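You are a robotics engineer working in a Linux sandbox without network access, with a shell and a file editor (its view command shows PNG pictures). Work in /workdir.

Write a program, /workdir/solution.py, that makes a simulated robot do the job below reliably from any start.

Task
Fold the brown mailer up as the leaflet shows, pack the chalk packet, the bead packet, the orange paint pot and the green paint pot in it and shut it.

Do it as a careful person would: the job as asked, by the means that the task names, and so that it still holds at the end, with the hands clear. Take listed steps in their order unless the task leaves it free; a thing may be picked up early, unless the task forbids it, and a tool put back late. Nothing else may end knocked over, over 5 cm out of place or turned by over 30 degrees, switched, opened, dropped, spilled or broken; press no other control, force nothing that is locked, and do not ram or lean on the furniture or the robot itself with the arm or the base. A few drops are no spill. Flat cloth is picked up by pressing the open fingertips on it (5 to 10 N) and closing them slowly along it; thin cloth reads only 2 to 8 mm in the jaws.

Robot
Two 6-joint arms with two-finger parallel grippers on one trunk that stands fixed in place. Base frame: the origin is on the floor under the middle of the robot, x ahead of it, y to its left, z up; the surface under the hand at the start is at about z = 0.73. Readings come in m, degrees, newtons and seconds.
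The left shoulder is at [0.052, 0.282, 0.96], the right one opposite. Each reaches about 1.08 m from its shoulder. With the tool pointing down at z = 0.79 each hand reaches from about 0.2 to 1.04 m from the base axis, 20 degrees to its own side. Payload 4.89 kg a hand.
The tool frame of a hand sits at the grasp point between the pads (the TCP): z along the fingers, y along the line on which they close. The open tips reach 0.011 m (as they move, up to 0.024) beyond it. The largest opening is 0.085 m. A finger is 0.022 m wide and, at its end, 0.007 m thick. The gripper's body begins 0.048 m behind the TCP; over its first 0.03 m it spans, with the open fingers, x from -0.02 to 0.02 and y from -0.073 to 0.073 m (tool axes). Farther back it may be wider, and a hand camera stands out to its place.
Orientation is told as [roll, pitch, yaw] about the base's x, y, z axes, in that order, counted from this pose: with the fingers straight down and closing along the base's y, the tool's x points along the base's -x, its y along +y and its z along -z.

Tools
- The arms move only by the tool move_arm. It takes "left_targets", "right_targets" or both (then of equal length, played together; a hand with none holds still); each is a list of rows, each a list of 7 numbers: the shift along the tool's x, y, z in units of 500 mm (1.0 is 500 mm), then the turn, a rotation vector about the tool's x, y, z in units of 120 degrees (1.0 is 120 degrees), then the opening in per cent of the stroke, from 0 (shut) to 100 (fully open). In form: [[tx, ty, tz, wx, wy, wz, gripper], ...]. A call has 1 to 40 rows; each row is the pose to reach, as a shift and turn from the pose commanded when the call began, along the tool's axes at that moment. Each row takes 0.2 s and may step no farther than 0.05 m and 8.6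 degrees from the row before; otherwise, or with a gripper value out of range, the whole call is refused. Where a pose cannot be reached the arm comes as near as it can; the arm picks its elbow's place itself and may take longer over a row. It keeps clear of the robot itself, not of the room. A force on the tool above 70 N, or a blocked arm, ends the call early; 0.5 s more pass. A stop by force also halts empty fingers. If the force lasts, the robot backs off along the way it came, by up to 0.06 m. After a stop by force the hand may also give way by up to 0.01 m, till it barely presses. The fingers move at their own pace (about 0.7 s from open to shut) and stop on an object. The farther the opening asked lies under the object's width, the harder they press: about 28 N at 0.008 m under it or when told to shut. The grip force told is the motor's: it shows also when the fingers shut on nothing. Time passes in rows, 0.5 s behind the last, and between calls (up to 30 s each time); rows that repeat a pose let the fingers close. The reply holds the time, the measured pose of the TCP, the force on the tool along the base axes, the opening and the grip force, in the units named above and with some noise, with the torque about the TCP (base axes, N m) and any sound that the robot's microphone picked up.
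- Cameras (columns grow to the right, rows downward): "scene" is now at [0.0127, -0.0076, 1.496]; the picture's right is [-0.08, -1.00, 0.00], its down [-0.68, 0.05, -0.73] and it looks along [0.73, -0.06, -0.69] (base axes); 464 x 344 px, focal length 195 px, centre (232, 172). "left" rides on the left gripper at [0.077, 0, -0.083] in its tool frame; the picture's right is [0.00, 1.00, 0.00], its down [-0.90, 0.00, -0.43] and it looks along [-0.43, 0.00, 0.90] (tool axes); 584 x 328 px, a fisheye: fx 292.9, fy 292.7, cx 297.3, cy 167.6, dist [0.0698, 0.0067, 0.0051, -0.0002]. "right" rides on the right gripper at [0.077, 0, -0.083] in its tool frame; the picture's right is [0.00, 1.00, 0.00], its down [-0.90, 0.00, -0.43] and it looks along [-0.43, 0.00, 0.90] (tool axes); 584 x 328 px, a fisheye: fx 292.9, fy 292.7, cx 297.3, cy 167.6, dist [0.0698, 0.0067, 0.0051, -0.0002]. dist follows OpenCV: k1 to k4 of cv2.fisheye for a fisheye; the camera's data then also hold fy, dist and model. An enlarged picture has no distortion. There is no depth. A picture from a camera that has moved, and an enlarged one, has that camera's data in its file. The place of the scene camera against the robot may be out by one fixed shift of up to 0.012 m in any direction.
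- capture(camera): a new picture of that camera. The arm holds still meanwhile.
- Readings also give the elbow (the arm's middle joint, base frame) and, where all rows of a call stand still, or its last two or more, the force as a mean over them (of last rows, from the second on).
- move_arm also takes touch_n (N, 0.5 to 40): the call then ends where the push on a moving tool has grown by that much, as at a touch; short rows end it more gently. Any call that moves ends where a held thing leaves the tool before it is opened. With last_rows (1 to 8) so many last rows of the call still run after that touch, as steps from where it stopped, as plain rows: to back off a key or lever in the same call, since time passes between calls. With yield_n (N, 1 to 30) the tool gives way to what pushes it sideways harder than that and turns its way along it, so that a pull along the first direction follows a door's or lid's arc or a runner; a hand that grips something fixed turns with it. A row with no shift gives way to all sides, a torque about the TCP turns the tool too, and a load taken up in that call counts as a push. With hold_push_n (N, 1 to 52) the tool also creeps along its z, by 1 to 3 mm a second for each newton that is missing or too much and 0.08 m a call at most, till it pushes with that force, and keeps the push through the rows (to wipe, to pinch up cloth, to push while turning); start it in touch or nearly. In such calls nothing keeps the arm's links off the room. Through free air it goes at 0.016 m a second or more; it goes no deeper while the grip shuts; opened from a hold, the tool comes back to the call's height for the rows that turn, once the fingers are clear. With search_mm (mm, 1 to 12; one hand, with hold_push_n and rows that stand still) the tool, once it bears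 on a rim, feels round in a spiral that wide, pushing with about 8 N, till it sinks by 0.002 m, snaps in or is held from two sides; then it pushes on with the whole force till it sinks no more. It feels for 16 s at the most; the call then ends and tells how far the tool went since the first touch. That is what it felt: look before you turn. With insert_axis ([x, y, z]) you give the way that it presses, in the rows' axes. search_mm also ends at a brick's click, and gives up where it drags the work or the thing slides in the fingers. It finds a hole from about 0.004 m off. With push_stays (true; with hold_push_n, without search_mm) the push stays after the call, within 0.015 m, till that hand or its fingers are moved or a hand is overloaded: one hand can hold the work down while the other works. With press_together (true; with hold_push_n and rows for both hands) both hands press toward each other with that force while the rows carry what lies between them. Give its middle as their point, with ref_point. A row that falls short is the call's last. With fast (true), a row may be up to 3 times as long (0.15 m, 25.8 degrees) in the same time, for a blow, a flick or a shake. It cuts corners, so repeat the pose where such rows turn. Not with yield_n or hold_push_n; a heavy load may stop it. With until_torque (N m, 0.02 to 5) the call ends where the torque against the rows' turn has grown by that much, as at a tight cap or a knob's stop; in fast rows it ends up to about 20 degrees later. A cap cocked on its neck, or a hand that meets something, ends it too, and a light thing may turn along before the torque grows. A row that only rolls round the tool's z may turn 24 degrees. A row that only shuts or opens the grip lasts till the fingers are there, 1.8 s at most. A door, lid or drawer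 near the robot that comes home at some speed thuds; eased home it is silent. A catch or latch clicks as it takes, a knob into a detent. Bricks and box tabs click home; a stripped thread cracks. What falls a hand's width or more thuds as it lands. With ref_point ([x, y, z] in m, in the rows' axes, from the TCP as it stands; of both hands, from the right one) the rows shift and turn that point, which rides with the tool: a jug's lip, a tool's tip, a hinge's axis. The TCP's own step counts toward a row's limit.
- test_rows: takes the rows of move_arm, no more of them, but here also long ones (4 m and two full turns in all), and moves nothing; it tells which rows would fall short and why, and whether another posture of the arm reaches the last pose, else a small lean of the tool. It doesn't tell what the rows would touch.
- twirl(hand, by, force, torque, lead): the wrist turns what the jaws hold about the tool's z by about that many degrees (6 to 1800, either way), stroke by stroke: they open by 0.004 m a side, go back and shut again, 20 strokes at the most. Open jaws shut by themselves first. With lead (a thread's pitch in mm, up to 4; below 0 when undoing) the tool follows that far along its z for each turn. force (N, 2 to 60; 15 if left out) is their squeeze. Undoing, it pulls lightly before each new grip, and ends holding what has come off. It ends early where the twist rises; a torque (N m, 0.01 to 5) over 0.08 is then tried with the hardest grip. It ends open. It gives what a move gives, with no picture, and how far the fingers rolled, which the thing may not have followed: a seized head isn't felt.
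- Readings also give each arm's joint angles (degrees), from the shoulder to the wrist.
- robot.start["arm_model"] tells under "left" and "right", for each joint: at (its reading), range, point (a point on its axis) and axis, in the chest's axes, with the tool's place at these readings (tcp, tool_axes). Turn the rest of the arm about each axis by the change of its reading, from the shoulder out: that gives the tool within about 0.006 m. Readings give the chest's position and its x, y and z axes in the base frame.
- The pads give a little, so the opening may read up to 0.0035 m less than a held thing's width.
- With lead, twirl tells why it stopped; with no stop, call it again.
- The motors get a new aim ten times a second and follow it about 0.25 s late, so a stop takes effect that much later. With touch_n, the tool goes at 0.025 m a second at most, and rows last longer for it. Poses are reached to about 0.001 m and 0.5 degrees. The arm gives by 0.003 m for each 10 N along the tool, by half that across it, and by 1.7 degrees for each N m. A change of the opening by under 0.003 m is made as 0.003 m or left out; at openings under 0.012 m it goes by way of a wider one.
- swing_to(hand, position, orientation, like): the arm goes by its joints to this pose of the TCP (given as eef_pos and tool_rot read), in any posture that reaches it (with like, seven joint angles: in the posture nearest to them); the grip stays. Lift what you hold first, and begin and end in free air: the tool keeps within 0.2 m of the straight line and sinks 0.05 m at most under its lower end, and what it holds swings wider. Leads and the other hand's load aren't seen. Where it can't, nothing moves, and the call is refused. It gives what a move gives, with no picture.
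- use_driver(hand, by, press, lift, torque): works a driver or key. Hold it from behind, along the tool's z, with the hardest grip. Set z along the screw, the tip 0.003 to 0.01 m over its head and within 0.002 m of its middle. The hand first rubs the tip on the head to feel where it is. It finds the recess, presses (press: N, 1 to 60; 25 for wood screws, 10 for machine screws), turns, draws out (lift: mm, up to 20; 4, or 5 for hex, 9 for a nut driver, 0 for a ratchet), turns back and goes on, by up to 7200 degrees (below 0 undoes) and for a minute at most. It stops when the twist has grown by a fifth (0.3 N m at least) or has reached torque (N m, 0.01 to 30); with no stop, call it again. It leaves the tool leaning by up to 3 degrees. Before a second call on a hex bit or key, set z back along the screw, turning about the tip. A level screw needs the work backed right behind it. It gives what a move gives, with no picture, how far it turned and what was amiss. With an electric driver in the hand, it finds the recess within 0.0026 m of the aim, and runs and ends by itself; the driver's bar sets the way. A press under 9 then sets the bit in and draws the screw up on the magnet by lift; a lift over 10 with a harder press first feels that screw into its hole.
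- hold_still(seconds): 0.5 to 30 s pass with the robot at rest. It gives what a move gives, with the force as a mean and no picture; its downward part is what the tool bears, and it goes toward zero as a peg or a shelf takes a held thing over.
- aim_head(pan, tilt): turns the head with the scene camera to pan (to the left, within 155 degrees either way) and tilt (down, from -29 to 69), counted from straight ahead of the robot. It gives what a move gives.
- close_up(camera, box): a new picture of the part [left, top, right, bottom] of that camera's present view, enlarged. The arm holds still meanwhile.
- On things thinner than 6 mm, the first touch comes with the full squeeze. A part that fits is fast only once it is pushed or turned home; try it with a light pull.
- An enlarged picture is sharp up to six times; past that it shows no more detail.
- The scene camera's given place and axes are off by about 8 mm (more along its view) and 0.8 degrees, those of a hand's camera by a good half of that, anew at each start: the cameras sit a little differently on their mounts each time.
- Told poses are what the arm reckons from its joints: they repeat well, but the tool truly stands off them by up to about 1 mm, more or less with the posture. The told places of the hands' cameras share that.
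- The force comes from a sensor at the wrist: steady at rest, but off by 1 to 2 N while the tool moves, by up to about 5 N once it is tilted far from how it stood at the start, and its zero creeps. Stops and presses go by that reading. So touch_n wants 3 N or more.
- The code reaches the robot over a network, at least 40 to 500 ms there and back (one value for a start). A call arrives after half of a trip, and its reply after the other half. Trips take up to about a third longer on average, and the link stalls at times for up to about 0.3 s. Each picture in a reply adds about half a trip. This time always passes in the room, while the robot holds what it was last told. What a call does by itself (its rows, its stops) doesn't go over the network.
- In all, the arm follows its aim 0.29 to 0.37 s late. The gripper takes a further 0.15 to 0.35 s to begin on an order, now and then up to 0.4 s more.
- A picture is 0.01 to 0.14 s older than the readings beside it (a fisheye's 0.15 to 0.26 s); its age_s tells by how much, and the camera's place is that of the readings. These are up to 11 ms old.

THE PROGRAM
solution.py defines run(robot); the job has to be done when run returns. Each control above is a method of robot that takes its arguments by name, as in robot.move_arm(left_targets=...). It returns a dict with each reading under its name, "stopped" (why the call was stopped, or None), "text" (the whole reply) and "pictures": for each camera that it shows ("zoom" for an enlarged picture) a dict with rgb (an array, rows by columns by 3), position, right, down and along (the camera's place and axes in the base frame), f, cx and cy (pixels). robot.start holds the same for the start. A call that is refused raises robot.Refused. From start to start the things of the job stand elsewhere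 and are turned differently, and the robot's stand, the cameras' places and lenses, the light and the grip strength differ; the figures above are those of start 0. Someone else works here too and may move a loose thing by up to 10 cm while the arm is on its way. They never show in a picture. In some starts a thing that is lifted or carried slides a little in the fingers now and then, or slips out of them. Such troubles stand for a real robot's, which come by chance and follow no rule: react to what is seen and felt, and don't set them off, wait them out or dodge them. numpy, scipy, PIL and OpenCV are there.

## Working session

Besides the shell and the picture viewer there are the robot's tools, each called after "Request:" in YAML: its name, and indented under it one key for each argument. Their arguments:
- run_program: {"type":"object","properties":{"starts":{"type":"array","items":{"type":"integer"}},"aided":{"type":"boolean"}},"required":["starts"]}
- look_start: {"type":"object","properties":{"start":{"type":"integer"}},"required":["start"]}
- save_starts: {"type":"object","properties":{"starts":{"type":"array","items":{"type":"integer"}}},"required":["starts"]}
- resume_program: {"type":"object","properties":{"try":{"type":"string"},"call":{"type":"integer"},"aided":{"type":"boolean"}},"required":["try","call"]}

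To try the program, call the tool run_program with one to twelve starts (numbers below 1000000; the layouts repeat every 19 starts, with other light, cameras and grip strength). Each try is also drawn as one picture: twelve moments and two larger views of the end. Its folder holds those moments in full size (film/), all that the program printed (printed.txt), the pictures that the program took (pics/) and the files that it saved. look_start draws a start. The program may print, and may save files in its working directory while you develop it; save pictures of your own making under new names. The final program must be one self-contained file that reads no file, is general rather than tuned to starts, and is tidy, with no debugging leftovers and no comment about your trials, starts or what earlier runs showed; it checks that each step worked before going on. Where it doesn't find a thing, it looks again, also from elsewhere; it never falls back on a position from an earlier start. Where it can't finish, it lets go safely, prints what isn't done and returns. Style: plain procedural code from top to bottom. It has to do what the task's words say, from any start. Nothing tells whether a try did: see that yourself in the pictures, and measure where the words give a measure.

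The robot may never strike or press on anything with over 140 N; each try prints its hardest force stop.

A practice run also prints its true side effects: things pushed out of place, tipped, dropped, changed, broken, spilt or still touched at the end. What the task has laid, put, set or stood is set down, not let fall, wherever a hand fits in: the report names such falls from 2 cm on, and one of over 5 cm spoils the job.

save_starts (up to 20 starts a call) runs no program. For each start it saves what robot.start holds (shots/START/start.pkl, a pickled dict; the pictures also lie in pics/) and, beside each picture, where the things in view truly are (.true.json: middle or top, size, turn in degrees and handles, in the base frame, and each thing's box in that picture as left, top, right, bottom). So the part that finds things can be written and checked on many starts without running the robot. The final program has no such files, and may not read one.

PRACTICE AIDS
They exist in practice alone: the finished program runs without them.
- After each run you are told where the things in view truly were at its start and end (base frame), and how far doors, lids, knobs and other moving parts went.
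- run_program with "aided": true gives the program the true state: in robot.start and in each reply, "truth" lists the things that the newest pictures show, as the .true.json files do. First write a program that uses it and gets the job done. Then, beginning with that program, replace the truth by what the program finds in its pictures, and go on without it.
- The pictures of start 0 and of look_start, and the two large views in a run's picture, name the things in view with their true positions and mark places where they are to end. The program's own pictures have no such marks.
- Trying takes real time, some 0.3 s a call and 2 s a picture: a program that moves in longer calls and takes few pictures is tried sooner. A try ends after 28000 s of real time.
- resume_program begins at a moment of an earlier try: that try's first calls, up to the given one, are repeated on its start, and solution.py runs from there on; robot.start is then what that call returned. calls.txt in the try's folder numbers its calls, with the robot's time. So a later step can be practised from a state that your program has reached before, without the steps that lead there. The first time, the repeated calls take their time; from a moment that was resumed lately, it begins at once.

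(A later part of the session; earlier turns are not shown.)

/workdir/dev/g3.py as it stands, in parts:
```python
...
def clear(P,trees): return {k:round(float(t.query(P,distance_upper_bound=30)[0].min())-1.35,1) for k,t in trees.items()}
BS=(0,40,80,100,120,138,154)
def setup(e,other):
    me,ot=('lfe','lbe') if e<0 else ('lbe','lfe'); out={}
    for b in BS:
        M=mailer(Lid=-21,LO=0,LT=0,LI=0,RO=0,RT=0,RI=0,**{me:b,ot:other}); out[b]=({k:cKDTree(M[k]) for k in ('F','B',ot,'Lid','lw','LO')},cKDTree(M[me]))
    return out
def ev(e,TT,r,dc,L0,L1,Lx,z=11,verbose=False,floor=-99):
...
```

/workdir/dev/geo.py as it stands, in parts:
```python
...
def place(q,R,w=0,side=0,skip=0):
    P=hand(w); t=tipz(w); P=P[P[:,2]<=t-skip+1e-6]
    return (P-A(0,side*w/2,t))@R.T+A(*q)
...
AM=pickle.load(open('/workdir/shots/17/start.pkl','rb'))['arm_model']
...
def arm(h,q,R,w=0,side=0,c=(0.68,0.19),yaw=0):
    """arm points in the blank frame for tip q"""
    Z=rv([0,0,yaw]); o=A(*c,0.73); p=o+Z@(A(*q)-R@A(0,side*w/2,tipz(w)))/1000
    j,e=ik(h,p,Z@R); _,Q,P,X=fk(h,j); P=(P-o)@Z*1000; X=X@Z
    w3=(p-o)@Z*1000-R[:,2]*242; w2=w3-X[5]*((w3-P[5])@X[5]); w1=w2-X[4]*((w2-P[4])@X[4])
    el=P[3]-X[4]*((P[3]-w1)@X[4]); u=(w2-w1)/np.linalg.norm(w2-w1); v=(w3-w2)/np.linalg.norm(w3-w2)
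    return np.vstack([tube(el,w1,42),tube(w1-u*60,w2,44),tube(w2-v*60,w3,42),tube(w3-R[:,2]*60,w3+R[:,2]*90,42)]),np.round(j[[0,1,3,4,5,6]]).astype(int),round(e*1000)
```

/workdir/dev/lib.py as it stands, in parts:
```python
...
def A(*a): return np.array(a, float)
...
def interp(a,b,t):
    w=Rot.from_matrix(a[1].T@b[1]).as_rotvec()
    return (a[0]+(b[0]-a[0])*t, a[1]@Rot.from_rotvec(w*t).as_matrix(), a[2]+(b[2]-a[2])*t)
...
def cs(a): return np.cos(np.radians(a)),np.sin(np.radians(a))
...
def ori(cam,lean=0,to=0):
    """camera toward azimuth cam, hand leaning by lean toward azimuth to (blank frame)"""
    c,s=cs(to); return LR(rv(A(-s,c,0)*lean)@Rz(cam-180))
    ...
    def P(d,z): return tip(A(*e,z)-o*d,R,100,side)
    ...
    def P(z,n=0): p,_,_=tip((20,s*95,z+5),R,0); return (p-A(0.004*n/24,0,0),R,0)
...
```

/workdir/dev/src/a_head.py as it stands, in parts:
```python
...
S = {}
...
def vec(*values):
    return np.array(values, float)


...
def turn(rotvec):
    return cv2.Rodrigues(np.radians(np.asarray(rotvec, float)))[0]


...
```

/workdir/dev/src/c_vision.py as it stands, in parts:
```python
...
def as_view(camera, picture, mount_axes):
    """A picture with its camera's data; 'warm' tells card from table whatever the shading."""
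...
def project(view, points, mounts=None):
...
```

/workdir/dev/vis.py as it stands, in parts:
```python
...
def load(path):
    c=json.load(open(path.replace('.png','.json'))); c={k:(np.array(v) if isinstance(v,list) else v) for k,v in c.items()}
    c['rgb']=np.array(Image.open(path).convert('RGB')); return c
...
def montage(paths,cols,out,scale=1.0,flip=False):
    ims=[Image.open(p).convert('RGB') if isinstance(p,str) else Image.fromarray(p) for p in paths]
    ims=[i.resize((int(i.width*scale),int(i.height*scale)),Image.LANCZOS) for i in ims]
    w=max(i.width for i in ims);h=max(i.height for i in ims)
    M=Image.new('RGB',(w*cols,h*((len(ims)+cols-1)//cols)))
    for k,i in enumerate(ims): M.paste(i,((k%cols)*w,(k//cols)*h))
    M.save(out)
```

```bash
cd /workdir/dev; cat > g4.py <<'E'
from g3 import *
TT=setup(-1,88)
for a in ((40,-25,40,8,-10),(35,-20,35,8,-10),(30,-25,15,16,-10),(34,-15,35,10,-15),(34,-25,25,14,-15)):
    print(a); ev(-1,TT,*a,verbose=True)
E
python g4.py; cd ..; for r in 023 024 025 026 039 040 041 042 043; do echo "== $r"; cut -c1-190 runs/${r}_start17/printed.txt | grep -v "^ *zoom" | head -22; done 2>/dev/null | grep -A22 -E "== (023|040|042|043)" | head -90
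```

```text
(40, -25, 40, 8, -10)
154 44 {'F': 5.4, 'B': inf, 'lbe': 14.7, 'Lid': inf, 'lw': 14.0, 'LO': 18.9, 'own': 5.2}
138 46 {'F': 12.7, 'B': inf, 'lbe': 6.9, 'Lid': inf, 'lw': 27.2, 'LO': 15.3, 'own': 10.7}
120 47 {'F': 20.4, 'B': inf, 'lbe': 10.2, 'Lid': inf, 'lw': inf, 'LO': 12.0, 'own': 18.9}
100 49 {'F': 27.4, 'B': inf, 'lbe': 22.5, 'Lid': inf, 'lw': inf, 'LO': 11.3, 'own': 25.4}
80 49 {'F': inf, 'B': inf, 'lbe': inf, 'Lid': inf, 'lw': inf, 'LO': 13.7, 'own': 28.3}
40 48 {'F': inf, 'B': inf, 'lbe': inf, 'Lid': inf, 'lw': inf, 'LO': 21.6, 'own': 25.4}
0 44 {'F': inf, 'B': inf, 'lbe': inf, 'Lid': inf, 'lw': inf, 'LO': 27.3, 'own': 16.3}
(35, -20, 35, 8, -10)
154 39 {'F': 3.7, 'B': inf, 'lbe': 17.3, 'Lid': inf, 'lw': 15.4, 'LO': 23.5, 'own': 5.3}
138 41 {'F': 9.6, 'B': inf, 'lbe': 8.6, 'Lid': inf, 'lw': inf, 'LO': 19.7, 'own': 9.4}
120 42 {'F': 16.7, 'B': inf, 'lbe': 11.7, 'Lid': inf, 'lw': inf, 'LO': 17.0, 'own': 16.7}
100 44 {'F': 23.1, 'B': inf, 'lbe': 24.5, 'Lid': inf, 'lw': inf, 'LO': 16.6, 'own': 22.6}
80 44 {'F': inf, 'B': inf, 'lbe': inf, 'Lid': inf, 'lw': inf, 'LO': 19.0, 'own': 25.4}
40 43 {'F': inf, 'B': inf, 'lbe': inf, 'Lid': inf, 'lw': inf, 'LO': 23.6, 'own': 22.3}
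0 39 {'F': inf, 'B': inf, 'lbe': inf, 'Lid': inf, 'lw': inf, 'LO': inf, 'own': 13.6}
(30, -25, 15, 16, -10)
154 22 {'F': 7.2, 'B': inf, 'lbe': 14.1, 'Lid': 12.2, 'lw': 5.4, 'LO': inf, 'own': 5.4}
138 26 {'F': 10.0, 'B': inf, 'lbe': 9.6, 'Lid': inf, 'lw': 6.5, 'LO': inf, 'own': 5.2}
120 29 {'F': 14.2, 'B': inf, 'lbe': 6.6, 'Lid': inf, 'lw': inf, 'LO': 27.6, 'own': 10.4}
100 32 {'F': 17.7, 'B': inf, 'lbe': 20.4, 'Lid': inf, 'lw': inf, 'LO': 27.6, 'own': 14.4}
80 33 {'F': 20.9, 'B': inf, 'lbe': inf, 'Lid': inf, 'lw': inf, 'LO': 24.3, 'own': 17.5}
40 34 {'F': 26.4, 'B': inf, 'lbe': inf, 'Lid': inf, 'lw': inf, 'LO': inf, 'own': 16.9}
0 30 {'F': 26.4, 'B': inf, 'lbe': inf, 'Lid': inf, 'lw': inf, 'LO': inf, 'own': 12.7}
(34, -15, 35, 10, -15)
154 40 {'F': 1.2, 'B': inf, 'lbe': 19.2, 'Lid': inf, 'lw': 22.7, 'LO': 22.6, 'own': 5.2}
138 42 {'F': 7.0, 'B': inf, 'lbe': 9.0, 'Lid': inf, 'lw': inf, 'LO': 17.8, 'own': 9.3}
120 45 {'F': 14.3, 'B': inf, 'lbe': 15.7, 'Lid': inf, 'lw': inf, 'LO': 14.4, 'own': 17.5}
100 47 {'F': 20.9, 'B': inf, 'lbe': 28.4, 'Lid': inf, 'lw': inf, 'LO': 13.6, 'own': 24.4}
80 48 {'F': 26.9, 'B': inf, 'lbe': inf, 'Lid': inf, 'lw': inf, 'LO': 15.9, 'own': 28.0}
40 47 {'F': inf, 'B': inf, 'lbe': inf, 'Lid': inf, 'lw': inf, 'LO': 21.7, 'own': 25.6}
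0 43 {'F': inf, 'B': inf, 'lbe': inf, 'Lid': inf, 'lw': inf, 'LO': inf, 'own': 16.9}
(34, -25, 25, 14, -15)
154 31 {'F': 3.9, 'B': inf, 'lbe': 17.6, 'Lid': inf, 'lw': 16.1, 'LO': 27.0, 'own': 5.1}
138 35 {'F': 9.1, 'B': inf, 'lbe': 10.4, 'Lid': inf, 'lw': 19.9, 'LO': 26.2, 'own': 6.6}
120 38 {'F': 15.0, 'B': inf, 'lbe': 12.6, 'Lid': inf, 'lw': inf, 'LO': 22.0, 'own': 12.9}
100 41 {'F': 20.4, 'B': inf, 'lbe': 24.8, 'Lid': inf, 'lw': inf, 'LO': 18.6, 'own': 17.8}
80 43 {'F': 26.1, 'B': inf, 'lbe': inf, 'Lid': inf, 'lw': inf, 'LO': 18.0, 'own': 22.0}
40 43 {'F': inf, 'B': inf, 'lbe': inf, 'Lid': inf, 'lw': inf, 'LO': 25.1, 'own': 22.6}
0 38 {'F': inf, 'B': inf, 'lbe': inf, 'Lid': inf, 'lw': inf, 'LO': inf, 'own': 16.6}
== 023
B=143 F=83 lbe=-17 lfe=-1 lw=0 LO=0 LT=-0 Lid=-48 rbe=-17 rfe=-1 rw=0 RO=0 RT=-0 tuck flap=3 @[-2.  1.  1.] y0.0 t0 [-4.3 14.3 15.1]
   free B=80 F=83 lbe=-10 lfe=-1 lw=0 LO=0 LT=-0 Lid=-26 rbe=-10 rfe=-1 rw=0 RO=0 RT=-0 tuck flap=3 @[-2.  1.  1.] y0.0 t0 58
   M moved [-2.  2.] 0.0 tilt 0
2.9 B=78 F=90 lbe=-10 lfe=-1 LO=0 LT=-0 Lid=-26 rbe=-10 rfe=-1 RI=-0 rw=0 RO=0 RT=-0 tuck flap=3 @[ 0. -1.  2.] y0.0 t0
   carried [-0.2 -0.3  0.2] [ 0.14 -0.06  0.02] 0.0029
   M moved [ 0. -1.] 0.0 tilt 0
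B=77 F=83 lbe=-10 lfe=-1 lw=0 LO=0 Lid=-26 rbe=-10 rfe=-1 RI=-0 rw=0 RO=0 RT=-0 tuck flap=3 @[0. 0. 1.] y-90.0 t0 65
   pin right 7.4 [ 2.6 -2.6 13.2]
  ear 1 -1 [2.4 1.  0.2] B=77 F=80 lbe=-10 lfe=136 LI=-0 lw=0 LO=0 LT=-0 Lid=-26 rbe=-10 rfe=-1 RI=-0 RO=0 RT=-0 @[0. 0. 1.] y-90.0 t0
   free B=77 F=80 lbe=-10 lfe=79 LI=-0 LO=0 LT=-0 Lid=-26 rbe=-10 rfe=-1 RI=-0 rw=0 RO=0 RT=-0 @[0. 0. 1.] y-90.0 t0 75
  ear 1 1 [ 0.   2.2 -0.5] B=77 F=77 lbe=138 lfe=107 LI=0 lw=0 LO=0 LT=0 Lid=-26 rbe=-10 rfe=-1 rw=0 RO=0 RT=-0 @[-3.  0.  1.] y-89.0 t0
   free B=76 F=76 lbe=80 lfe=79 LI=0 lw=0 LO=0 LT=0 Lid=-26 rbe=-10 rfe=-1 RI=-0 RO=0 RT=-0 @[-3.  0.  1.] y-89.0 t0 79
== 024
   M moved [-3.  0.] 1.0 tilt 0
   scoop z -0.4 [1.2 3.5 1.8] [-0.2  0.7 -0.8] B=76 F=76 lbe=80 lfe=79 LI=1 lw=0 LO=0 LT=1 Lid=-26 rbe=-10 rfe=-1 rw=0 RO=0 RT=-0 @[ 1. -6.  1.] y-88.0 t0
grip 0.0 [-0.1  0.3 -0.7] B=76 F=76 lbe=80 lfe=79 LI=1 lw=0 LO=0 LT=1 Lid=-26 rbe=-10 rfe=-1 rw=0 RO=0 RT=-0 @[ 1. -6.  1.] y-88.0 t0
30 B=76 F=76 lbe=80 lfe=79 LI=1 lw=0 LO=0 LT=1 Lid=-26 rbe=-10 rfe=-1 rw=0 RO=0 RT=-0 @[ 1. -6.  1.] y-88.0 t0 [-0.1  0.  -0.6]
60 B=76 F=76 lbe=80 lfe=79 LI=1 lw=0 LO=0 LT=1 Lid=-26 rbe=-10 rfe=-1 rw=0 RO=0 RT=-0 @[ 1. -6.  1.] y-88.0 t0 [-0.1  1.  -1.5]
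88 B=76 F=76 lbe=80 lfe=79 LI=1 lw=0 LO=0 LT=1 Lid=-26 rbe=-10 rfe=-1 rw=0 RO=0 RT=-0 @[ 1. -6.  1.] y-88.0 t0 [ 0.3  1.  -0.9]
free B=76 F=76 lbe=80 lfe=79 lw=0 LO=0 LT=1 Lid=-26 rbe=-10 rfe=-1 RI=-0 rw=0 RO=0 RT=-0 @[ 1. -6.  1.] y-88.0 t0 92
B=76 F=76 lbe=80 lfe=79 LI=1 LO=0 LT=1 Lid=-26 rbe=-10 rfe=-1 RI=-0 rw=0 RO=0 RT=-0 @[ 1. -6.  1.] y-88.0 t0
(150, 95, 50, 55) F=76.4 B=75.5 lfe=78.7 lbe=79.8 LO=0.2 LT=1.0 LI=0.8 [ 0.7  0.9 -0.6] 55.199999999999996 94 []
--
== 040
   M moved [2. 1.] 1.0 tilt 0
Lid=-26.0 tuck flap=4.4 lw=0.1 rw=None F=89.3 B=89.2 uck flap=4 @[0. 0. 1.] y-88.0 t0
pinch 2.9 [-0.8  1.3 -0.6] Lid=-20.9 tuck flap=20.9 lw=0.1 rw=-1.4 F=None B=89.6 flap=21 @[ 6. -0.  1.] y-88.0 t0 217
45 [-1.2 -0.6  3.2] Lid=-20.1 tuck flap=38.9 lw=0.1 rw=-1.4 F=None B=89.9 flap=39 @[10. -0.  2.] y-88.0 t0
70 [-0.6  0.2  4.9] Lid=-20.7 tuck flap=63.1 lw=0.1 rw=-1.4 F=None B=90.1 flap=63 @[10. -0.  1.] y-88.0 t0
100 [0.1 0.2 8.2] Lid=-23.3 tuck flap=93.7 lw=0.1 rw=-1.4 F=None B=91.2 flap=94 @[10.  1.  1.] y-88.0 t0
[-0.9  1.3  2.8] Lid=-15.6 tuck flap=50.1 lw=0.1 rw=-1.4 F=None B=91.2 ck flap=50 @[9. 1. 1.] y-88.0 t0
free Lid=-20.9 tuck flap=50.4 lw=0.1 rw=-1.4 F=89.4 B=91.2 ck flap=50 @[9. 1. 1.] y-88.0 t0 224
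   M moved [9. 1.] 0.0 tilt 0
pinch 2.9 2.9 [0.3 0.3 0.3] [ 1.1 -1.6 -0.3] Lid=-22.3 tuck flap=50.4 lw=0.2 rw=0.0 F=None B=None flap=50 @[ 1. -0.  1.] y-88.0 t0 228
(-20.9, 45) 2.9 2.9 [ 0.2  1.5 -1.5] [-0.5 -2.1 -1.8] Lid=-22.0 tuck flap=50.4 lw=44.5 rw=44.9 F=None B=None flap=50 @[-0. -1.  2.] y-88.0 t0 229
(-10.45, 92) 3.3 3.3 [-2.4 -0.8  1.6] [-0.9  0.2 -2.4] Lid=-12.1 tuck flap=50.4 lw=91.7 rw=91.8 F=None B=None flap=50 @[-0. -1.  2.] y-88.0 t0 230
(10, 92) 2.9 2.9 [-2.3  1.6  1.4] [-2.5  0.1 -3. ] Lid=8.3 tuck flap=50.4 lw=91.9 rw=91.6 F=None B=None flap=50 @[ 1. -0.  1.] y-88.0 t0 231
(28, 92) 2.9 3.3 [-1.8  1.5  1.1] [-2.7 -0.5 -3.7] Lid=26.4 tuck flap=50.4 lw=91.9 rw=91.8 F=None B=None flap=50 @[ 2. -0.  1.] y-88.0 t0 232
== 041
L off [-2.4  2.  -1.3] [-2.3 -0.9 -3.4] Lid=26.4 tuck flap=50.4 lw=84.8 rw=91.7 F=89.5 B=None flap=50 @[ 2. -0.  1.] y-88.0 t0
L on [ 1.5  0.  -0.8] [-3.  -0.9 -3. ] Lid=26.4 tuck flap=50.4 lw=84.8 rw=91.8 F=89.5 B=91.2 flap=50 @[ 2. -0.  1.] y-88.0 t0 237
R off [ 1.1  0.1 -1.3] [-2.6 -2.3 -6.2] Lid=4.5 tuck flap=50.4 lw=51.9 rw=67.8 F=None B=91.2 p=50 @[-28.  13.   1.] y-94.0 t0
lid 50 [ 1.3  0.2 -0.3] Lid=8.5 tuck flap=50.4 lw=51.8 rw=53.3 F=None B=91.2 p=50 @[-42.  14.   1.] y-94.0 t0 241
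70 [ 1.  -0.1 -0.8] [-2.7 -1.4 -4.8] Lid=7.4 tuck flap=50.3 lw=51.8 rw=53.2 F=89.5 B=91.2 p=50 @[-43.  14.   1.] y-93.0 t0 243
90 [ 1.2  0.2 -0.9] [-2.7 -1.7 -5.1] Lid=7.3 tuck flap=50.3 lw=51.8 rw=53.2 F=89.5 B=91.2 p=50 @[-44.  15.   1.] y-93.0 t0 244
112 [ 1.2  0.2 -0.5] [-3.  -1.1 -4.9] Lid=7.2 tuck flap=50.3 lw=51.8 rw=53.2 F=89.5 B=91.2 p=50 @[-44.  15.   1.] y-93.0 t0 245
--
== 042
   M moved [9. 1.] 0.0 tilt 0
pinch 2.9 2.9 [ 0.3 -0.3  0.3] [ 1.1 -0.4  0.4] Lid=-22.4 tuck flap=50.4 lw=0.3 rw=-0.2 F=None B=None flap=50 @[ 1. -0.  1.] y-88.0 t0 228
(-10.45, 92) 2.9 3.3 [-0.4  0.9 -0.1] [-0.2  1.1  0.2] Lid=-11.5 tuck flap=50.4 lw=91.9 rw=91.3 F=None B=None flap=50 @[ 2. -0.  2.] y-88.0 t0 229
(28, 92) 2.9 3.3 [-2.6  0.4 -3. ] [-1.2 -0.2 -1.2] Lid=26.4 tuck flap=50.4 lw=92.0 rw=90.9 F=None B=None flap=50 @[ 2. -0.  2.] y-88.0 t0 230
(46, 91) 2.9 3.3 [-3.2  0.2 -2.7] [-1.5 -0.3 -2.7] Lid=44.3 tuck flap=50.4 lw=91.0 rw=90.1 F=None B=None flap=50 @[ 3. -0.  2.] y-88.0 t0 231
L off [-2.7  2.2 -1.7] [-3.2 -0.3 -4.2] Lid=44.5 tuck flap=50.4 lw=88.0 rw=90.2 F=89.5 B=None flap=50 @[ 2. -0.  2.] y-88.0 t0
L on [ 0.8  0.9 -0.1] [-3.1 -0.5 -4. ] Lid=44.5 tuck flap=50.4 lw=88.0 rw=90.3 F=89.5 B=91.2 flap=50 @[ 3. -0.  1.] y-88.0 t0 235
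R open [0.7 1.  0. ] [-3.  -1.7 -5.3] Lid=44.5 tuck flap=50.4 lw=88.0 rw=88.0 F=89.5 B=91.2 flap=50 @[ 3. -0.  1.] y-88.0 t0
R off [ 1.   1.5 -1.2] [-3.1 -1.6 -5.5] Lid=44.2 tuck flap=50.4 lw=88.0 rw=88.0 F=89.5 B=91.2 flap=50 @[ 2. -0.  1.] y-88.0 t0
lid 51 [1.8 0.5 1.9] Lid=46.4 tuck flap=50.4 lw=88.1 rw=88.1 F=89.5 B=91.2 flap=50 @[-1.  0.  1.] y-87.0 t0 239
70 [-0.4  0.5 -1. ] [-3.7 -0.6 -3.3] Lid=47.0 tuck flap=75.5 lw=88.1 rw=88.1 F=89.5 B=91.2 flap=76 @[-2.  0.  1.] y-87.0 t0 241
90 [-0.3  0.4 -0.9] [-4.6 -1.  -3.1] Lid=48.1 tuck flap=94.2 lw=88.1 rw=88.1 F=89.5 B=91.2 flap=94 @[-1.  0.  1.] y-87.0 t0 242
112 [ 0.6  0.6 -0.3] [-5.8 -1.8 -3.1] Lid=50.4 tuck flap=106.3 lw=88.2 rw=88.2 F=89.5 B=91.2 k flap=106 @[5. 1. 1.] y-87.0 t0 243
56 113 [ 3.5 -0.9  0.7] [-5.  -2.4 -4.5] Lid=54.5 tuck flap=106.3 lw=88.3 rw=88.3 F=89.5 B=91.2 k flap=106 @[5. 1. 1.] y-87.0 t0 244
62 112 [3.7 0.3 3.6] [-5.4 -1.4 -5.5] Lid=58.8 tuck flap=104.1 lw=88.4 rw=88.4 F=89.5 B=91.2 k flap=104 @[5. 1. 1.] y-87.0 t0 245
70 107 [ 8.8 -0.7 16. ] [-4.2 -1.  -3.3] Lid=59.7 tuck flap=101.0 lw=88.4 rw=88.4 F=86.7 B=91.2 k flap=101 @[4. 1. 1.] y-87.0 t0 246
R off [ 7.  -0.2 15.8] Lid=59.9 tuck flap=100.0 lw=88.4 rw=88.4 F=85.9 B=91.2 k flap=100 @[4. 1. 1.] y-87.0 t0 248
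78 [11.3  1.2 31.2] Lid=60.6 tuck flap=96.9 lw=88.4 rw=88.4 F=83.4 B=91.2 ck flap=97 @[3. 1. 1.] y-87.0 t0 [] 249
85 [10.8  0.5 48.3] Lid=60.7 tuck flap=96.5 lw=88.4 rw=88.4 F=83.1 B=91.2 ck flap=96 @[3. 1. 1.] y-87.0 t0 [] 250
90 [11.4  0.  61. ] Lid=60.7 tuck flap=96.2 lw=88.4 rw=88.4 F=83.0 B=91.1 ck flap=96 @[3. 1. 1.] y-87.0 t0 [] 251
93 [11.3  0.  65.3] Lid=60.9 tuck flap=95.9 lw=88.4 rw=88.4 F=83.0 B=91.0 ck flap=96 @[3. 1. 1.] y-87.0 t0 [] 252
free Lid=55.2 tuck flap=60.4 lw=88.3 rw=88.3 F=89.1 B=91.2 flap=60 @[-5.  1.  1.] y-86.0 t0 254
== 043
[2.3 0.6 0.9] [-6.8 -1.1 -3.9] Lid=51.4 tuck flap=113.3 lw=88.2 rw=88.2 F=89.5 B=91.2 k flap=113 @[8. 1. 1.] y-87.0 t0 243
56 124 [ 4.1 -0.1  1.3] [-5.6 -1.8 -4.4] Lid=55.7 tuck flap=113.3 lw=88.3 rw=88.3 F=89.5 B=91.2 k flap=113 @[8. 1. 1.] y-86.0 t0 244
62 123 [ 2.5 -0.7  3.8] [-5.4 -1.8 -5.7] Lid=60.2 tuck flap=110.7 lw=88.4 rw=88.4 F=89.5 B=91.2 k flap=111 @[8. 1. 1.] y-86.0 t0 245
68 120 [ 3.6 -0.3  4.1] [-5.1 -1.3 -5.8] Lid=65.6 tuck flap=104.6 lw=88.5 rw=88.5 F=89.5 B=91.2 k flap=105 @[8. 1. 1.] y-86.0 t0 246
74 114 [0.6 1.3 3.3] [-2.5 -1.5 -4.9] Lid=71.2 tuck flap=102.9 lw=88.7 rw=88.7 F=89.5 B=91.2 k flap=103 @[7. 1. 1.] y-86.0 t0 247
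R off [0.8 0.8 2.8] Lid=71.4 tuck flap=102.8 lw=88.7 rw=88.7 F=89.5 B=91.2 k flap=103 @[7. 1. 1.] y-86.0 t0 248
80 [ 1.  -0.6  2.8] Lid=76.8 tuck flap=100.2 lw=88.8 rw=88.8 F=89.5 B=91.2 k flap=100 @[6. 1. 1.] y-86.0 t0 [] 249
85 [ 1.3 -0.2  8.3] Lid=79.2 tuck flap=98.7 lw=88.8 rw=88.8 F=89.5 B=91.2 ck flap=99 @[6. 1. 1.] y-86.0 t0 [] 250
90 [ 0.1 -0.3 19.5] Lid=79.3 tuck flap=98.6 lw=88.8 rw=88.8 F=89.5 B=91.2 ck flap=99 @[6. 1. 1.] y-86.0 t0 [] 251
93 [-1.  -0.4 24.4] Lid=79.4 tuck flap=98.6 lw=88.8 rw=88.8 F=89.5 B=91.1 ck flap=99 @[6. 1. 1.] y-86.0 t0 [] 252
free Lid=79.2 tuck flap=98.7 lw=88.8 rw=88.8 F=89.5 B=91.1 ck flap=99 @[6. 2. 1.] y-86.0 t0 254
```

```bash
cd /workdir/dev; cat > g4.py <<'E'
from g3 import *
print(AM['left']['range'])
TT=setup(-1,88); e=-1
def path(b,c0,c1,r,L0,L1,Lx,z=11):
    c,sn=cs(b); u=A(-e*sn,c,0); n=A(e*c,sn,0); v=A(Lx,L0,0)+L1*n
    cam=np.interp(b,[0,154],[c0,c1]); lean=np.linalg.norm(v); to=np.degrees(np.arctan2(v[1],v[0])); R=ori(cam,lean,to)
    d=1.35+7*abs(R[:,1]@n)+10*abs(R[:,0]@n)
    return A(e*59,87,z)+u*r+n*d,cam,lean,to
out=[]
for a in itertools.product((280,295,310),(184,195,205),(34,40),(25,33),(9,16),(-10,0)):
    w=(99,)
    for b in BS:
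        q,cam,lean,to=path(b,*a); P=place(q,ori(cam,lean,to),0,skip=30); P=P[P[:,2]<260][::3]; T,own=TT[b]
        o=clear(P,T); o['own']=round(float(own.query(P,distance_upper_bound=30)[0].min())+4,1); k=min(o,key=o.get)
        if o[k]<w[0]: w=(o[k],k,b)
    out.append((w,a))
out.sort(reverse=True)
for o in out[:12]: print(o)
a=out[0][1]
for c in ((.68,.19),(.73,.265),(.58,.06)):
  for h,s in (('left',1),('right',-1)):
    print(c,h,[(arm(h,A(1,s,1)*q,ori(s*cam,lean,s*to),c=c)[1:]) for q,cam,lean,to in (path(b,*a) for b in (0,154))])
E
python g4.py
```

```text
[[-170.0, 170.0], [-95.0, 112.0], [0.0, 0.0], [2.0, 164.0], [-66.0, 273.0], [-170.0, 170.0], [-175.0, 175.0]]
((6.2, 'lbe', 138), (280, 184, 34, 25, 16, -10))
((6.1, 'lbe', 138), (295, 184, 34, 25, 16, -10))
((5.8, 'lbe', 138), (295, 195, 34, 33, 16, -10))
((5.7, 'lbe', 138), (280, 184, 34, 33, 16, -10))
((5.6, 'lbe', 138), (310, 184, 34, 33, 16, -10))
((5.6, 'lbe', 138), (295, 184, 34, 33, 16, -10))
((5.6, 'lbe', 138), (280, 195, 34, 33, 16, -10))
((5.5, 'lbe', 138), (310, 184, 34, 25, 16, -10))
((5.1, 'own', 154), (310, 184, 40, 33, 9, -10))
((5.1, 'own', 154), (295, 184, 40, 33, 9, -10))
((5.1, 'own', 154), (280, 184, 40, 33, 9, -10))
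((5.0, 'own', 138), (280, 184, 40, 25, 9, -10))
(0.68, 0.19) left [(array([-18,  35, 133, 187,  59,  88]), 0), (array([-10,  37, 106, 132,  59,  -9]), 0)]
(0.68, 0.19) right [(array([ 28,  47, 107, 189,  80, 131]), 0), (array([ 23,  52,  81, 143,  59,  30]), 0)]
(0.73, 0.265) left [(array([-24,  37, 124, 176,  57,  80]), 0), (array([-16,  41,  96, 123,  61, -16]), 0)]
(0.73, 0.265) right [(array([ 31,  53,  90, 179,  83, 134]), 0), (array([ 27,  62,  61, 134,  60,  34]), 0)]
(0.58, 0.06) left [(array([ -1,  36, 144, 208,  66, 105]), 0), (array([  3,  33, 119, 149,  58,   6]), 0)]
(0.58, 0.06) right [(array([ 18,  39, 134, 206,  75, 122]), 0), (array([ 15,  38, 111, 154,  58,  21]), 0)]
```

```bash
cd /workdir/dev; python -c "
import vis
vis.montage([f'../shots/{n}/pics/000_right.png' for n in (0,1,8,12,14,18)],3,'/tmp/r.png')"; ls ../runs/038_start17/pics; grep -h -i "stopped" ../runs/019_start17/calls.txt | head -3; head -5 ../runs/019_start17/calls.txt
```

```text
228_scene.json
228_scene.png
229_zoom.json
229_zoom.png
265_zoom.json
265_zoom.png
1 3.4 s move_arm
2 7.0 s move_arm
3 8.6 s move_arm
4 9.9 s move_arm
5 11.2 s move_arm
```

View /tmp/r.png

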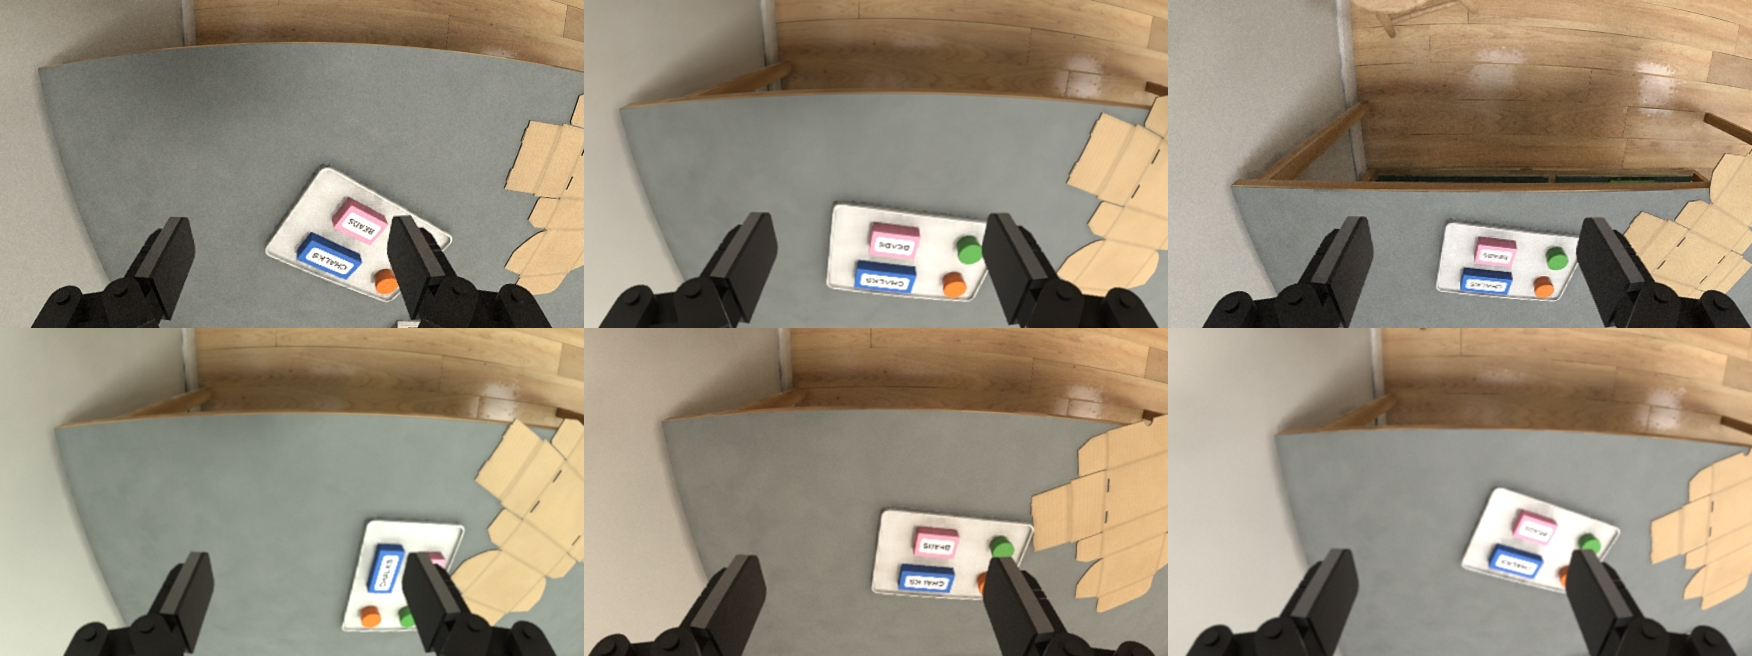

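```bash
cd /workdir; grep -rh -i "stopped in\|out of reach" runs/*/printed.txt | cut -c1-420 | sed 's/[0-9][0-9.]*/N/g' | sort | uniq -c | sort -rn | head -14
cd dev; cat > t3.py <<'E'
import pickle,json,numpy as np
exec(open('src/a_head.py').read()+open('src/c_vision.py').read())
np.set_printoptions(precision=2,suppress=True,linewidth=200)
st={}
for n in range(19):
    s=pickle.load(open(f'../shots/{n}/start.pkl','rb')); S['mounts']={}
    t=json.load(open(f'../shots/{n}/pics/000_scene.true.json')); t=t if isinstance(t,list) else t['things']
    v=as_view('right',s['pictures']['right'],np.eye(3)); hsv=cv2.cvtColor(v['rgb']/255,cv2.COLOR_RGB2HSV)
    for x in t:
        if x['name'].startswith(('brown mailer ','goal')): continue
        c=1000*vec(*x['centre']); sz=1000*vec(*x['size'])/2
        g=np.stack(np.meshgrid(np.linspace(-1,1,15),np.linspace(-1,1,15),[-.5,1]),-1).reshape(-1,3)*sz*(0.6 if 'pot' in x['name'] else 1,)
        P=project(v,c+g@turn([0,0,x['yaw']]).T).round().astype(int); ok=(P[:,0]>=0)&(P[:,1]>=0)&(P[:,0]<584)&(P[:,1]<328)
        if ok.mean()<.9: continue
        h=hsv[P[ok,1],P[ok,0]]; h=h[h[:,2]>.3]
        if len(h)<50: continue
        h=h[h[:,1]>np.percentile(h[:,1],65)]; st.setdefault(x['name'],[]).append(np.median(h,0))
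for k,v in st.items(): v=np.array(v); print(k,len(v),np.percentile(v,[0,15,50,85,100],axis=0).T.tolist().__repr__()[:0],*np.percentile(v,[0,15,50,85,100],axis=0).T)
E
python t3.py
```

```text
      6    !! {'right hand out of reach, approached as far as the arm can': 'row N (row N: the arm would meet the other arm; short by N m and N degrees)'}
      5    !!STOP stopped in row N (right hand): the arm was blocked (forearm on something outside); the commanded pose is now the measured one
      2 [N] touchR t=N | L [ N  N N] e=[-N -N -N] F=[ N -N  -N ] w=N | R [-N -N  N] e=[N N N ] F=[ N -N  N] w=N STOP stopped in row N (right hand): the force on the tool changed by as muc
      2 N F=N B=N lfe=N LO=N LT=N LI=N [-N  N -N] [-N -N -N] N ['the right forearm leant on something, up to N N', 'hardest press of base, trunk or arm so far: N N', 'stops so far: N', 'stopped in row N (right hand): the arm was blocked (forearm on something outside); the commanded pose is now the measured one'] N
      2 N F=N B=N lfe=N LO=N LT=N LI=N [-N  N -N] [-N -N  -N] N ['the right forearm leant on something, up to N N', 'hardest press of base, trunk or arm so far: N N', 'stops so far: N', 'stopped in row N (right hand): the arm was blocked (forearm on something outside); the commanded pose is now the measured one'] N
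      2    !!STOP stopped in row N (left hand): the held thing left the tool; the commanded pose is now the measured one
      2    !! {'left hand out of reach, approached as far as the arm can': 'row N (row N: joint N at its end (N is at the shoulder); short by N m and N degrees)'}
      2     if any('out of reach' in k for k in odd) and not S.get('lenient'): raise SystemError('short')
      1 left hand out of reach, approached as far as the arm can: row N (row N: joint N at its end (N is at the shoulder); short by N m and N degrees)
      1 dict_keys(['stopped', 'text', 'time', 'left_eef_pos', 'left_tool_rot', 'left_wrist_force', 'left_wrist_torque', 'left_gripper_width', 'left_finger_force', 'left_joint angles', 'left_elbow', 'left hand out of reach, approached as far as the arm can', 'right_eef_pos', 'right_tool_rot', 'right_wrist_force', 'right_wrist_torque', 'right_gripper_width', 'right_finger_force', 'right_joint angles', 'right_elbow', "left join
      1 [N] touchR t=N | L [N  N N] e=[ N   N  -N] F=[ N -N -N] w=N | R [-N  -N  N] e=[-N  N  N ] F=[-N -N  N ] w=N STOP stopped in row N (right hand): the force on the tool changed by as muc
      1 [N] touchR t=N | L [-N N N] e=[-N  N   N ] F=[N N N ] w=N | R [  -N -N   N] e=[N N N] F=[N N N] w=N STOP stopped in row N (right hand): the force on the tool changed by as much as was asked; the commanded pose now lies on the row's line, as far along as the tool got
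      1 [N] touchR t=N | L [-N  N  N] e=[-N -N -N] F=[ N -N -N] w=N | R [-N   -N   N ] e=[N  N N ] F=[-N  N   N] w=N STOP stopped in row N (right hand): the force on the tool changed by as muc
      1 [N] touchR t=N | L [ N N N] e=[ N -N -N] F=[-N  N -N] w=N | R [  -N -N   N] e=[-N  N  N ] F=[ N  -N  N] w=N STOP stopped in row N (right hand): the force on the tool changed by as muc
chalk packet 19  [216.11 217.48 218.42 218.91 219.63] [0.52 0.55 0.57 0.59 0.62] [0.65 0.69 0.76 0.81 0.86]
bead packet 19  [339.68 340.64 344.12 352.33 354.82] [0.2  0.25 0.3  0.37 0.4 ] [0.54 0.59 0.73 0.96 0.98]
orange paint pot 19  [19.78 21.83 22.98 25.   25.74] [0.23 0.68 0.73 0.76 0.77] [0.37 0.63 0.77 0.97 0.99]
green paint pot 19  [ 35.29 103.28 106.76 110.42 114.22] [0.19 0.45 0.49 0.53 0.54] [0.34 0.48 0.67 0.75 0.8 ]
goods tray 12  [ 36.33  44.72  82.05 122.79 216.28] [0.14 0.18 0.24 0.29 0.39] [0.6  0.63 0.73 0.77 0.85]
brown mailer 10  [33.63 34.09 35.25 36.58 40.  ] [0.32 0.33 0.37 0.41 0.42] [0.72 0.79 0.86 0.89 0.9 ]
```

```bash
cd /workdir; for r in 042 026 027; do echo "=== $r"; sed -n '/^def run(robot)/,$p' runs/${r}_start17/solution.py | cut -c1-260; done; cat runs/026_start17/printed.txt runs/027_start17/printed.txt | cut -c1-220 | head -30; grep -l "177\|178" runs/02[3-9]*/printed.txt
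```

```text
=== 042
def run(robot):
    resume(robot,'040',224)
    truthM(); th=now('Lid')
    def W(*a,**k): return dict(left=wingpose(1,*a,**k),right=wingpose(-1,*a,**k))
    def Ws(lst): return dict(left=[wingpose(1,*a) for a in lst],right=[wingpose(-1,*a) for a in lst])
    go(left=tip((0,160,290),ori(90),50),right=tip((0,-160,290),ori(270),50),v=0.25)
    go(**Ws([(th,0,50,50)]),v=0.2); sync('left'); sync('right')
    go(**W(th,0,50,0),v=0.08); go(**W(th,0,0,0),hold=6); print('pinch',width('left'),width('right'),force('left'),force('right'),LA(),S['n'])
    for lst in ([(th,15),(th,30),(th,45),(th*.8,60),(th*.6,75),(th*.5,92)],[(0,92),(10,92),(20,92),(28,92)],[(37,91),(46,91)]):
        go(**Ws(lst),v=0.05,w=25,hold=2); print(lst[-1],width('left'),width('right'),force('left'),force('right'),LA(),S['n'])
    T=46
    go(left=wingpose(1,T,90,18),hold=4); go(left=[wingpose(1,T,90,18,40)],v=0.1); print('L off',force('left'),force('right'),LA())
    p,R,g=S['left']; 
    go(left=[(p+S['M'][1]@A(0,0.07,0.03),R,0),tip((30,130,170),ori(180,20,90),0),onlid(T,58,40),onlid(T,58,6)],v=0.2); go(left=onlid(T),v=0.03,hold=2); print('L on',force('left'),force('right'),LA(),S['n'])
    go(right=wingpose(-1,T,90,18),hold=6); print('R open',force('left'),force('right'),LA()); go(right=[wingpose(-1,T,90,18,40)],v=0.1); print('R off',force('left'),force('right'),LA())
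    if now('Lid')<35: return
    p,R,g=S['right']
    go(right=(p+S['M'][1]@A(-0.05,-0.03,0.02),R,0),v=0.15)
    go(left=[onlid(t) for t in (48,51)],v=0.04,hold=2); print('lid 51',force('left'),LA(),S['n'])
    go(right=[tip((-130,-70,175),ori(225,55,180),0),ontuck(50,50,45,45),ontuck(50,50,45,8)],v=0.15)
    for a,b in ((50,70),(70,90),(90,112)):
        go(right=[ontuck(50,p,45) for p in np.linspace(a,b,4)],v=0.04,hold=2); print(b,force('left'),force('right'),LA(),S['n'])
    for t,p,r in ((56,113,42),(62,112,36),(70,107,24)):
        go(left=onlid(t),right=ontuck(t,p,r),v=0.03,hold=2); print(t,p,force('left'),force('right'),LA(),S['n'])
    zoom(L(0,0,80),0.2)
    go(right=ontuck(70,107,24,40),v=0.08); print('R off',force('left'),LA(),S['n'])
    for t in (78,85,90,93):
        go(left=onlid(t),v=0.03,hold=2); print(t,force('left'),LA(),snd(),S['n'])
    call('hold_still',seconds=5)
    go(left=onlid(90,58,60),right=(A(0.5,-0.3,1.0),R0,0),v=0.15,hold=3); print('free',LA(),S['n'])
    call('hold_still',seconds=10); zoom(L(0,0,60),0.2)
=== 026
def run(robot):
    resume(robot,'019',32); truthM()
    R=ori(90,25,180); go(right=tip((-110,35,110),R,0))
    unpin('left')
    go(left=[tip((150,0,100),ori(45,20,0),0),tip((300,0,60),ori(90,3,0),100)],right=[tip((-110,0,110),ori(135,20,180),0),tip((-35,0,100),ori(180,15,180),0)],v=0.2)
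    P,z=scoop('left',(297.5,0),0,60,90)
    go(right=tip((-22,0,60),ori(180,15,180),0)); pin('right',-10,0,ori(180,15,180))
    scoop2('left',P,z,60,50,d=4)
    lid_up()
    R=ori(0,50,0)
    go(left=[tip((270,0,120),ori(45,25,0),0),tip((240,0,42),R,0),tip((115,0,38),R,0)],v=0.2)
    R=ori(0,40,0)
    def on(b): return onwall((58,0),0,b,52,R)
    go(left=[on(b) for b in np.linspace(50,140,10)],v=0.06,hold=2); print(angles(),force('left'),force('right'),S['n'])
    unpin('right',10); go(right=[tip((-25,0,70),ori(180,25,180),0),tip((-45,0,80),ori(180,35,180),0)],v=0.08); print(angles(),force('left'))
    for a in (150,160,170,178):
        go(left=[on(a-5),on(a)],v=0.04,hold=3); print(a,angles(),force('left'),S['n'])
        if now('B')>157: break
    zoom(L(0,0,60),0.25)
    call('hold_still',seconds=10)
    go(left=[on(b) for b in np.linspace(a,75,8)]+[tip((200,0,50),R,0),tip((270,0,60),R,0)],v=0.06,hold=3); print('   free',angles(),S['n'])
    truthM()
    go(left=[tip((300,0,230),ori(45,20,0),0),(A(0.55,0.5,1.0),R0,0)],right=[tip((-70,-35,100),ori(135,20,180),30),tip((-63,-35,100),ori(90),50)],v=0.25)
    R=ori(90)
    go(right=[tip((-59,-35,38),R,50),tip((-59,-35,38),R,0)],hold=5); print(width('right'),angles())
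    carry('right',[((0.68,0.21),45),((0.68,0.19),0)])
    R=ori(90)
    go(right=[tip((-59,-35,38),R,50)],hold=3); go(right=[tip((-59,-35,110),R,50)]); truthM(); print(angles(),S['n'])
    go(right=[tip((-59,-75,110),ori(180),0)],v=0.2)
    pinbase(-1)
    go(left=tip((60,280,120),ori(100,40,100),0),v=0.25)
    ear(1,1); go(left=tip((-60,200,100),ori(135,30,120),0))
    ear(1,-1); zoom(L(0,0,40),0.2)
=== 027
def run(robot):
    resume(robot,'026',82); s=1; h='left'
    truthM()
    go(left=tip((0,230,110),ori(135,20,90),0))
    side_up(1)
    go(left=[tip((0,260,130),ori(180,25,90),60),fork(s,215,75,50,55),fork(s,185,75,50,55)],v=0.15); print(angles())
    for k in [(150,95,50,55),(115,107,50,55),(85,108,50,55),(58,99,50,55),(48,72.5,30,52),(53,48,10,41),(68,38,0,25),(78,36,0,15),(83,36,0,8),(86,36,0,2)]:
        r=go(left=fork(s,*k),v=0.05,hold=2); print(k,ang('F','B','lfe','lbe','LO','LT','LI'),force(h),width(h),S['n'],[l for l in r['text'].split('\n') if not l.startswith(('left','right','chest','head','time'))])
        if k[0] in (68,86): zoom(L(0,50,40),0.13)
    go(left=[fork(s,75,36,0,25)],hold=3); go(left=[fork(s,75,100,0,25)]); print(angles(),S['n']); zoom(L(0,50,40),0.13)
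   M moved [1. 0.] 0.0 tilt 0
   pin right 5.7 [ 4.8 -0.5 20. ]
   scoop z 0.0 [-0.4 11.1 -0.5] [1.  7.8 1.3] B=-0 F=91 lbe=0 lfe=-38 lw=0 LO=1 Lid=4 rfe=-38 rw=0 RO=0 tuck flap=42 @[-7.  1.  1.] y0.0 t0
grip 3.3 [ 0.  -2.3  0.1] B=-0 F=91 lbe=0 lfe=-38 lw=0 LO=1 Lid=0 rfe=-38 rw=0 RO=0 tuck flap=88 @[-7.  1.  1.] y0.0 t0
B=93 F=91 lbe=0 lfe=-38 lw=0 LO=1 Lid=14 rbe=0 rfe=-38 RO=0 tuck flap=-18 @[-6.  1.  1.] y0.0 t0
free B=41 F=91 lbe=0 lfe=-38 LO=1 LT=-0 rbe=0 rfe=-38 RO=0 RT=-0 tuck flap=9 @[-6.  1.  1.] y0.0 t0 49
B=131 F=91 lbe=0 lfe=-38 lw=0 LO=0 Lid=-43 rbe=0 rfe=-38 rw=0 RO=0 @[-6.  1.  1.] y0.0 t0 [-0.6  6.2  6.1] [-0.3 -6.1 20.7] 51
B=134 F=91 lbe=-0 lfe=-38 lw=0 Lid=-21 rbe=-0 rfe=-38 rw=0 RO=0 tuck flap=4 @[-7.  1.  1.] y0.0 t0 [0.1 2.3 2.2]
150 B=138 F=91 lbe=-4 lfe=-38 lw=0 Lid=-26 rbe=-4 rfe=-38 rw=0 RO=0 tuck flap=1 @[-9. -0.  1.] y0.0 t0 [1.1 2.4 6.4] 55
160 B=141 F=91 lbe=-9 lfe=-38 lw=0 Lid=-30 rbe=-9 rfe=-38 rw=0 RO=0 tuck flap=-2 @[-10.  -0.   1.] y0.0 t0 [-1.   5.8 16.7] 56
170 B=145 F=91 lbe=-18 lfe=-38 lw=0 Lid=-34 rbe=-18 rfe=-38 rw=0 RO=0 tuck flap=-6 @[-10.  -0.   1.] y0.0 t0 [-4.6  6.4 28.8] 57
178 B=149 F=91 lbe=-28 lfe=-38 lw=0 Lid=-37 rbe=-28 rfe=-38 rw=0 RO=0 tuck flap=-9 @[-10.  -0.   1.] y0.0 t0 [-7.4  7.3 38.6] 58
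    zoom  B=150 F=91 lbe=-29 lfe=-38 lw=0 Lid=-37 rbe=-29 rfe=-38 rw=0 RO=0 tuck flap=-9 @[-10.  -0.   1.] y0.0 t0
   free B=139 F=91 lbe=-38 lfe=-38 lw=0 LO=0 Lid=-20 rbe=-38 rfe=-38 rw=0 tuck flap=4 @[ 7. -2.  1.] y0.0 t0 61
   M moved [ 7. -2.] 0.0 tilt 0
2.9 B=92 F=90 lfe=-38 LO=0 Lid=-21 rbe=-38 rfe=-38 RI=0 rw=0 RO=0 RT=0 @[ 0. -1.  2.] y0.0 t0
   carried [-0.6 -0.6  0.5] [ 0.2  -0.05  0.01] 0.0029
   M moved [-1. -1.] 0.0 tilt 0
B=90 F=90 lfe=-38 lw=0 Lid=-21 rbe=-38 rfe=-38 rw=0 RO=0 RT=0 tuck flap=4 @[0. 0. 1.] y-90.0 t0 66
   pin right 7.6 [ 0.5 -3.1 13.7]
  ear 1 1 [-0.7  1.4 -1.6] B=87 F=88 lbe=133 lfe=-38 LI=-0 lw=0 LO=0 LT=-0 rbe=-38 rfe=-38 RO=0 @[0. 0. 1.] y-90.0 t0
   free B=87 F=88 lbe=77 LI=-0 lw=0 LO=0 LT=-0 rbe=-38 rfe=-38 RO=0 RT=0 @[0. 0. 1.] y-90.0 t0 77
  ear 1 -1 [ 0.9  0.5 -0.1] B=89 F=85 lbe=77 lfe=134 LI=-0 LO=0 LT=-0 rbe=-38 rfe=-38 RO=0 RT=0 @[0. 0. 1.] y-90.0 t0
   free B=90 F=85 lbe=62 lfe=78 lw=0 LO=0 LT=-0 rbe=-38 rfe=-38 RO=0 RT=-0 @[0. 0. 1.] y-90.0 t0 82
    zoom  B=90 F=85 lbe=62 lfe=78 lw=0 LO=0 LT=-0 rbe=-38 rfe=-38 RO=0 RT=-0 @[0. 0. 1.] y-90.0 t0
   M moved [0. 0.] 0.0 tilt 0
   repin 1.0 [ 3.4 -3.5 18. ]
   scoop z -0.2 [1.3 6.9 0.5] [-0.2  3.9  0.3] B=90 F=85 lbe=62 lfe=78 LI=30 lw=0 LO=0 LT=22 Lid=-22 rbe=-37 rfe=-38 RO=0 RT=-0 @[0. 0. 1.] y-90.0 t0
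grip 2.9 [ 0.7 -0.3  0.5] B=89 F=85 lbe=62 lfe=78 LI=60 lw=0 LO=7 LT=23 Lid=-22 rbe=-37 rfe=-38 RO=0 RT=-0 @[-1.  0.  1.] y-90.0 t0
30 B=81 F=85 lbe=73 lfe=78 LI=40 lw=0 LO=35 LT=14 Lid=-22 rbe=-37 rfe=-38 RO=0 RT=-0 @[-1.  1.  2.] y-90.0 t0 [-0.4 -4.7 -6.4]
runs/026_start17/printed.txt
```

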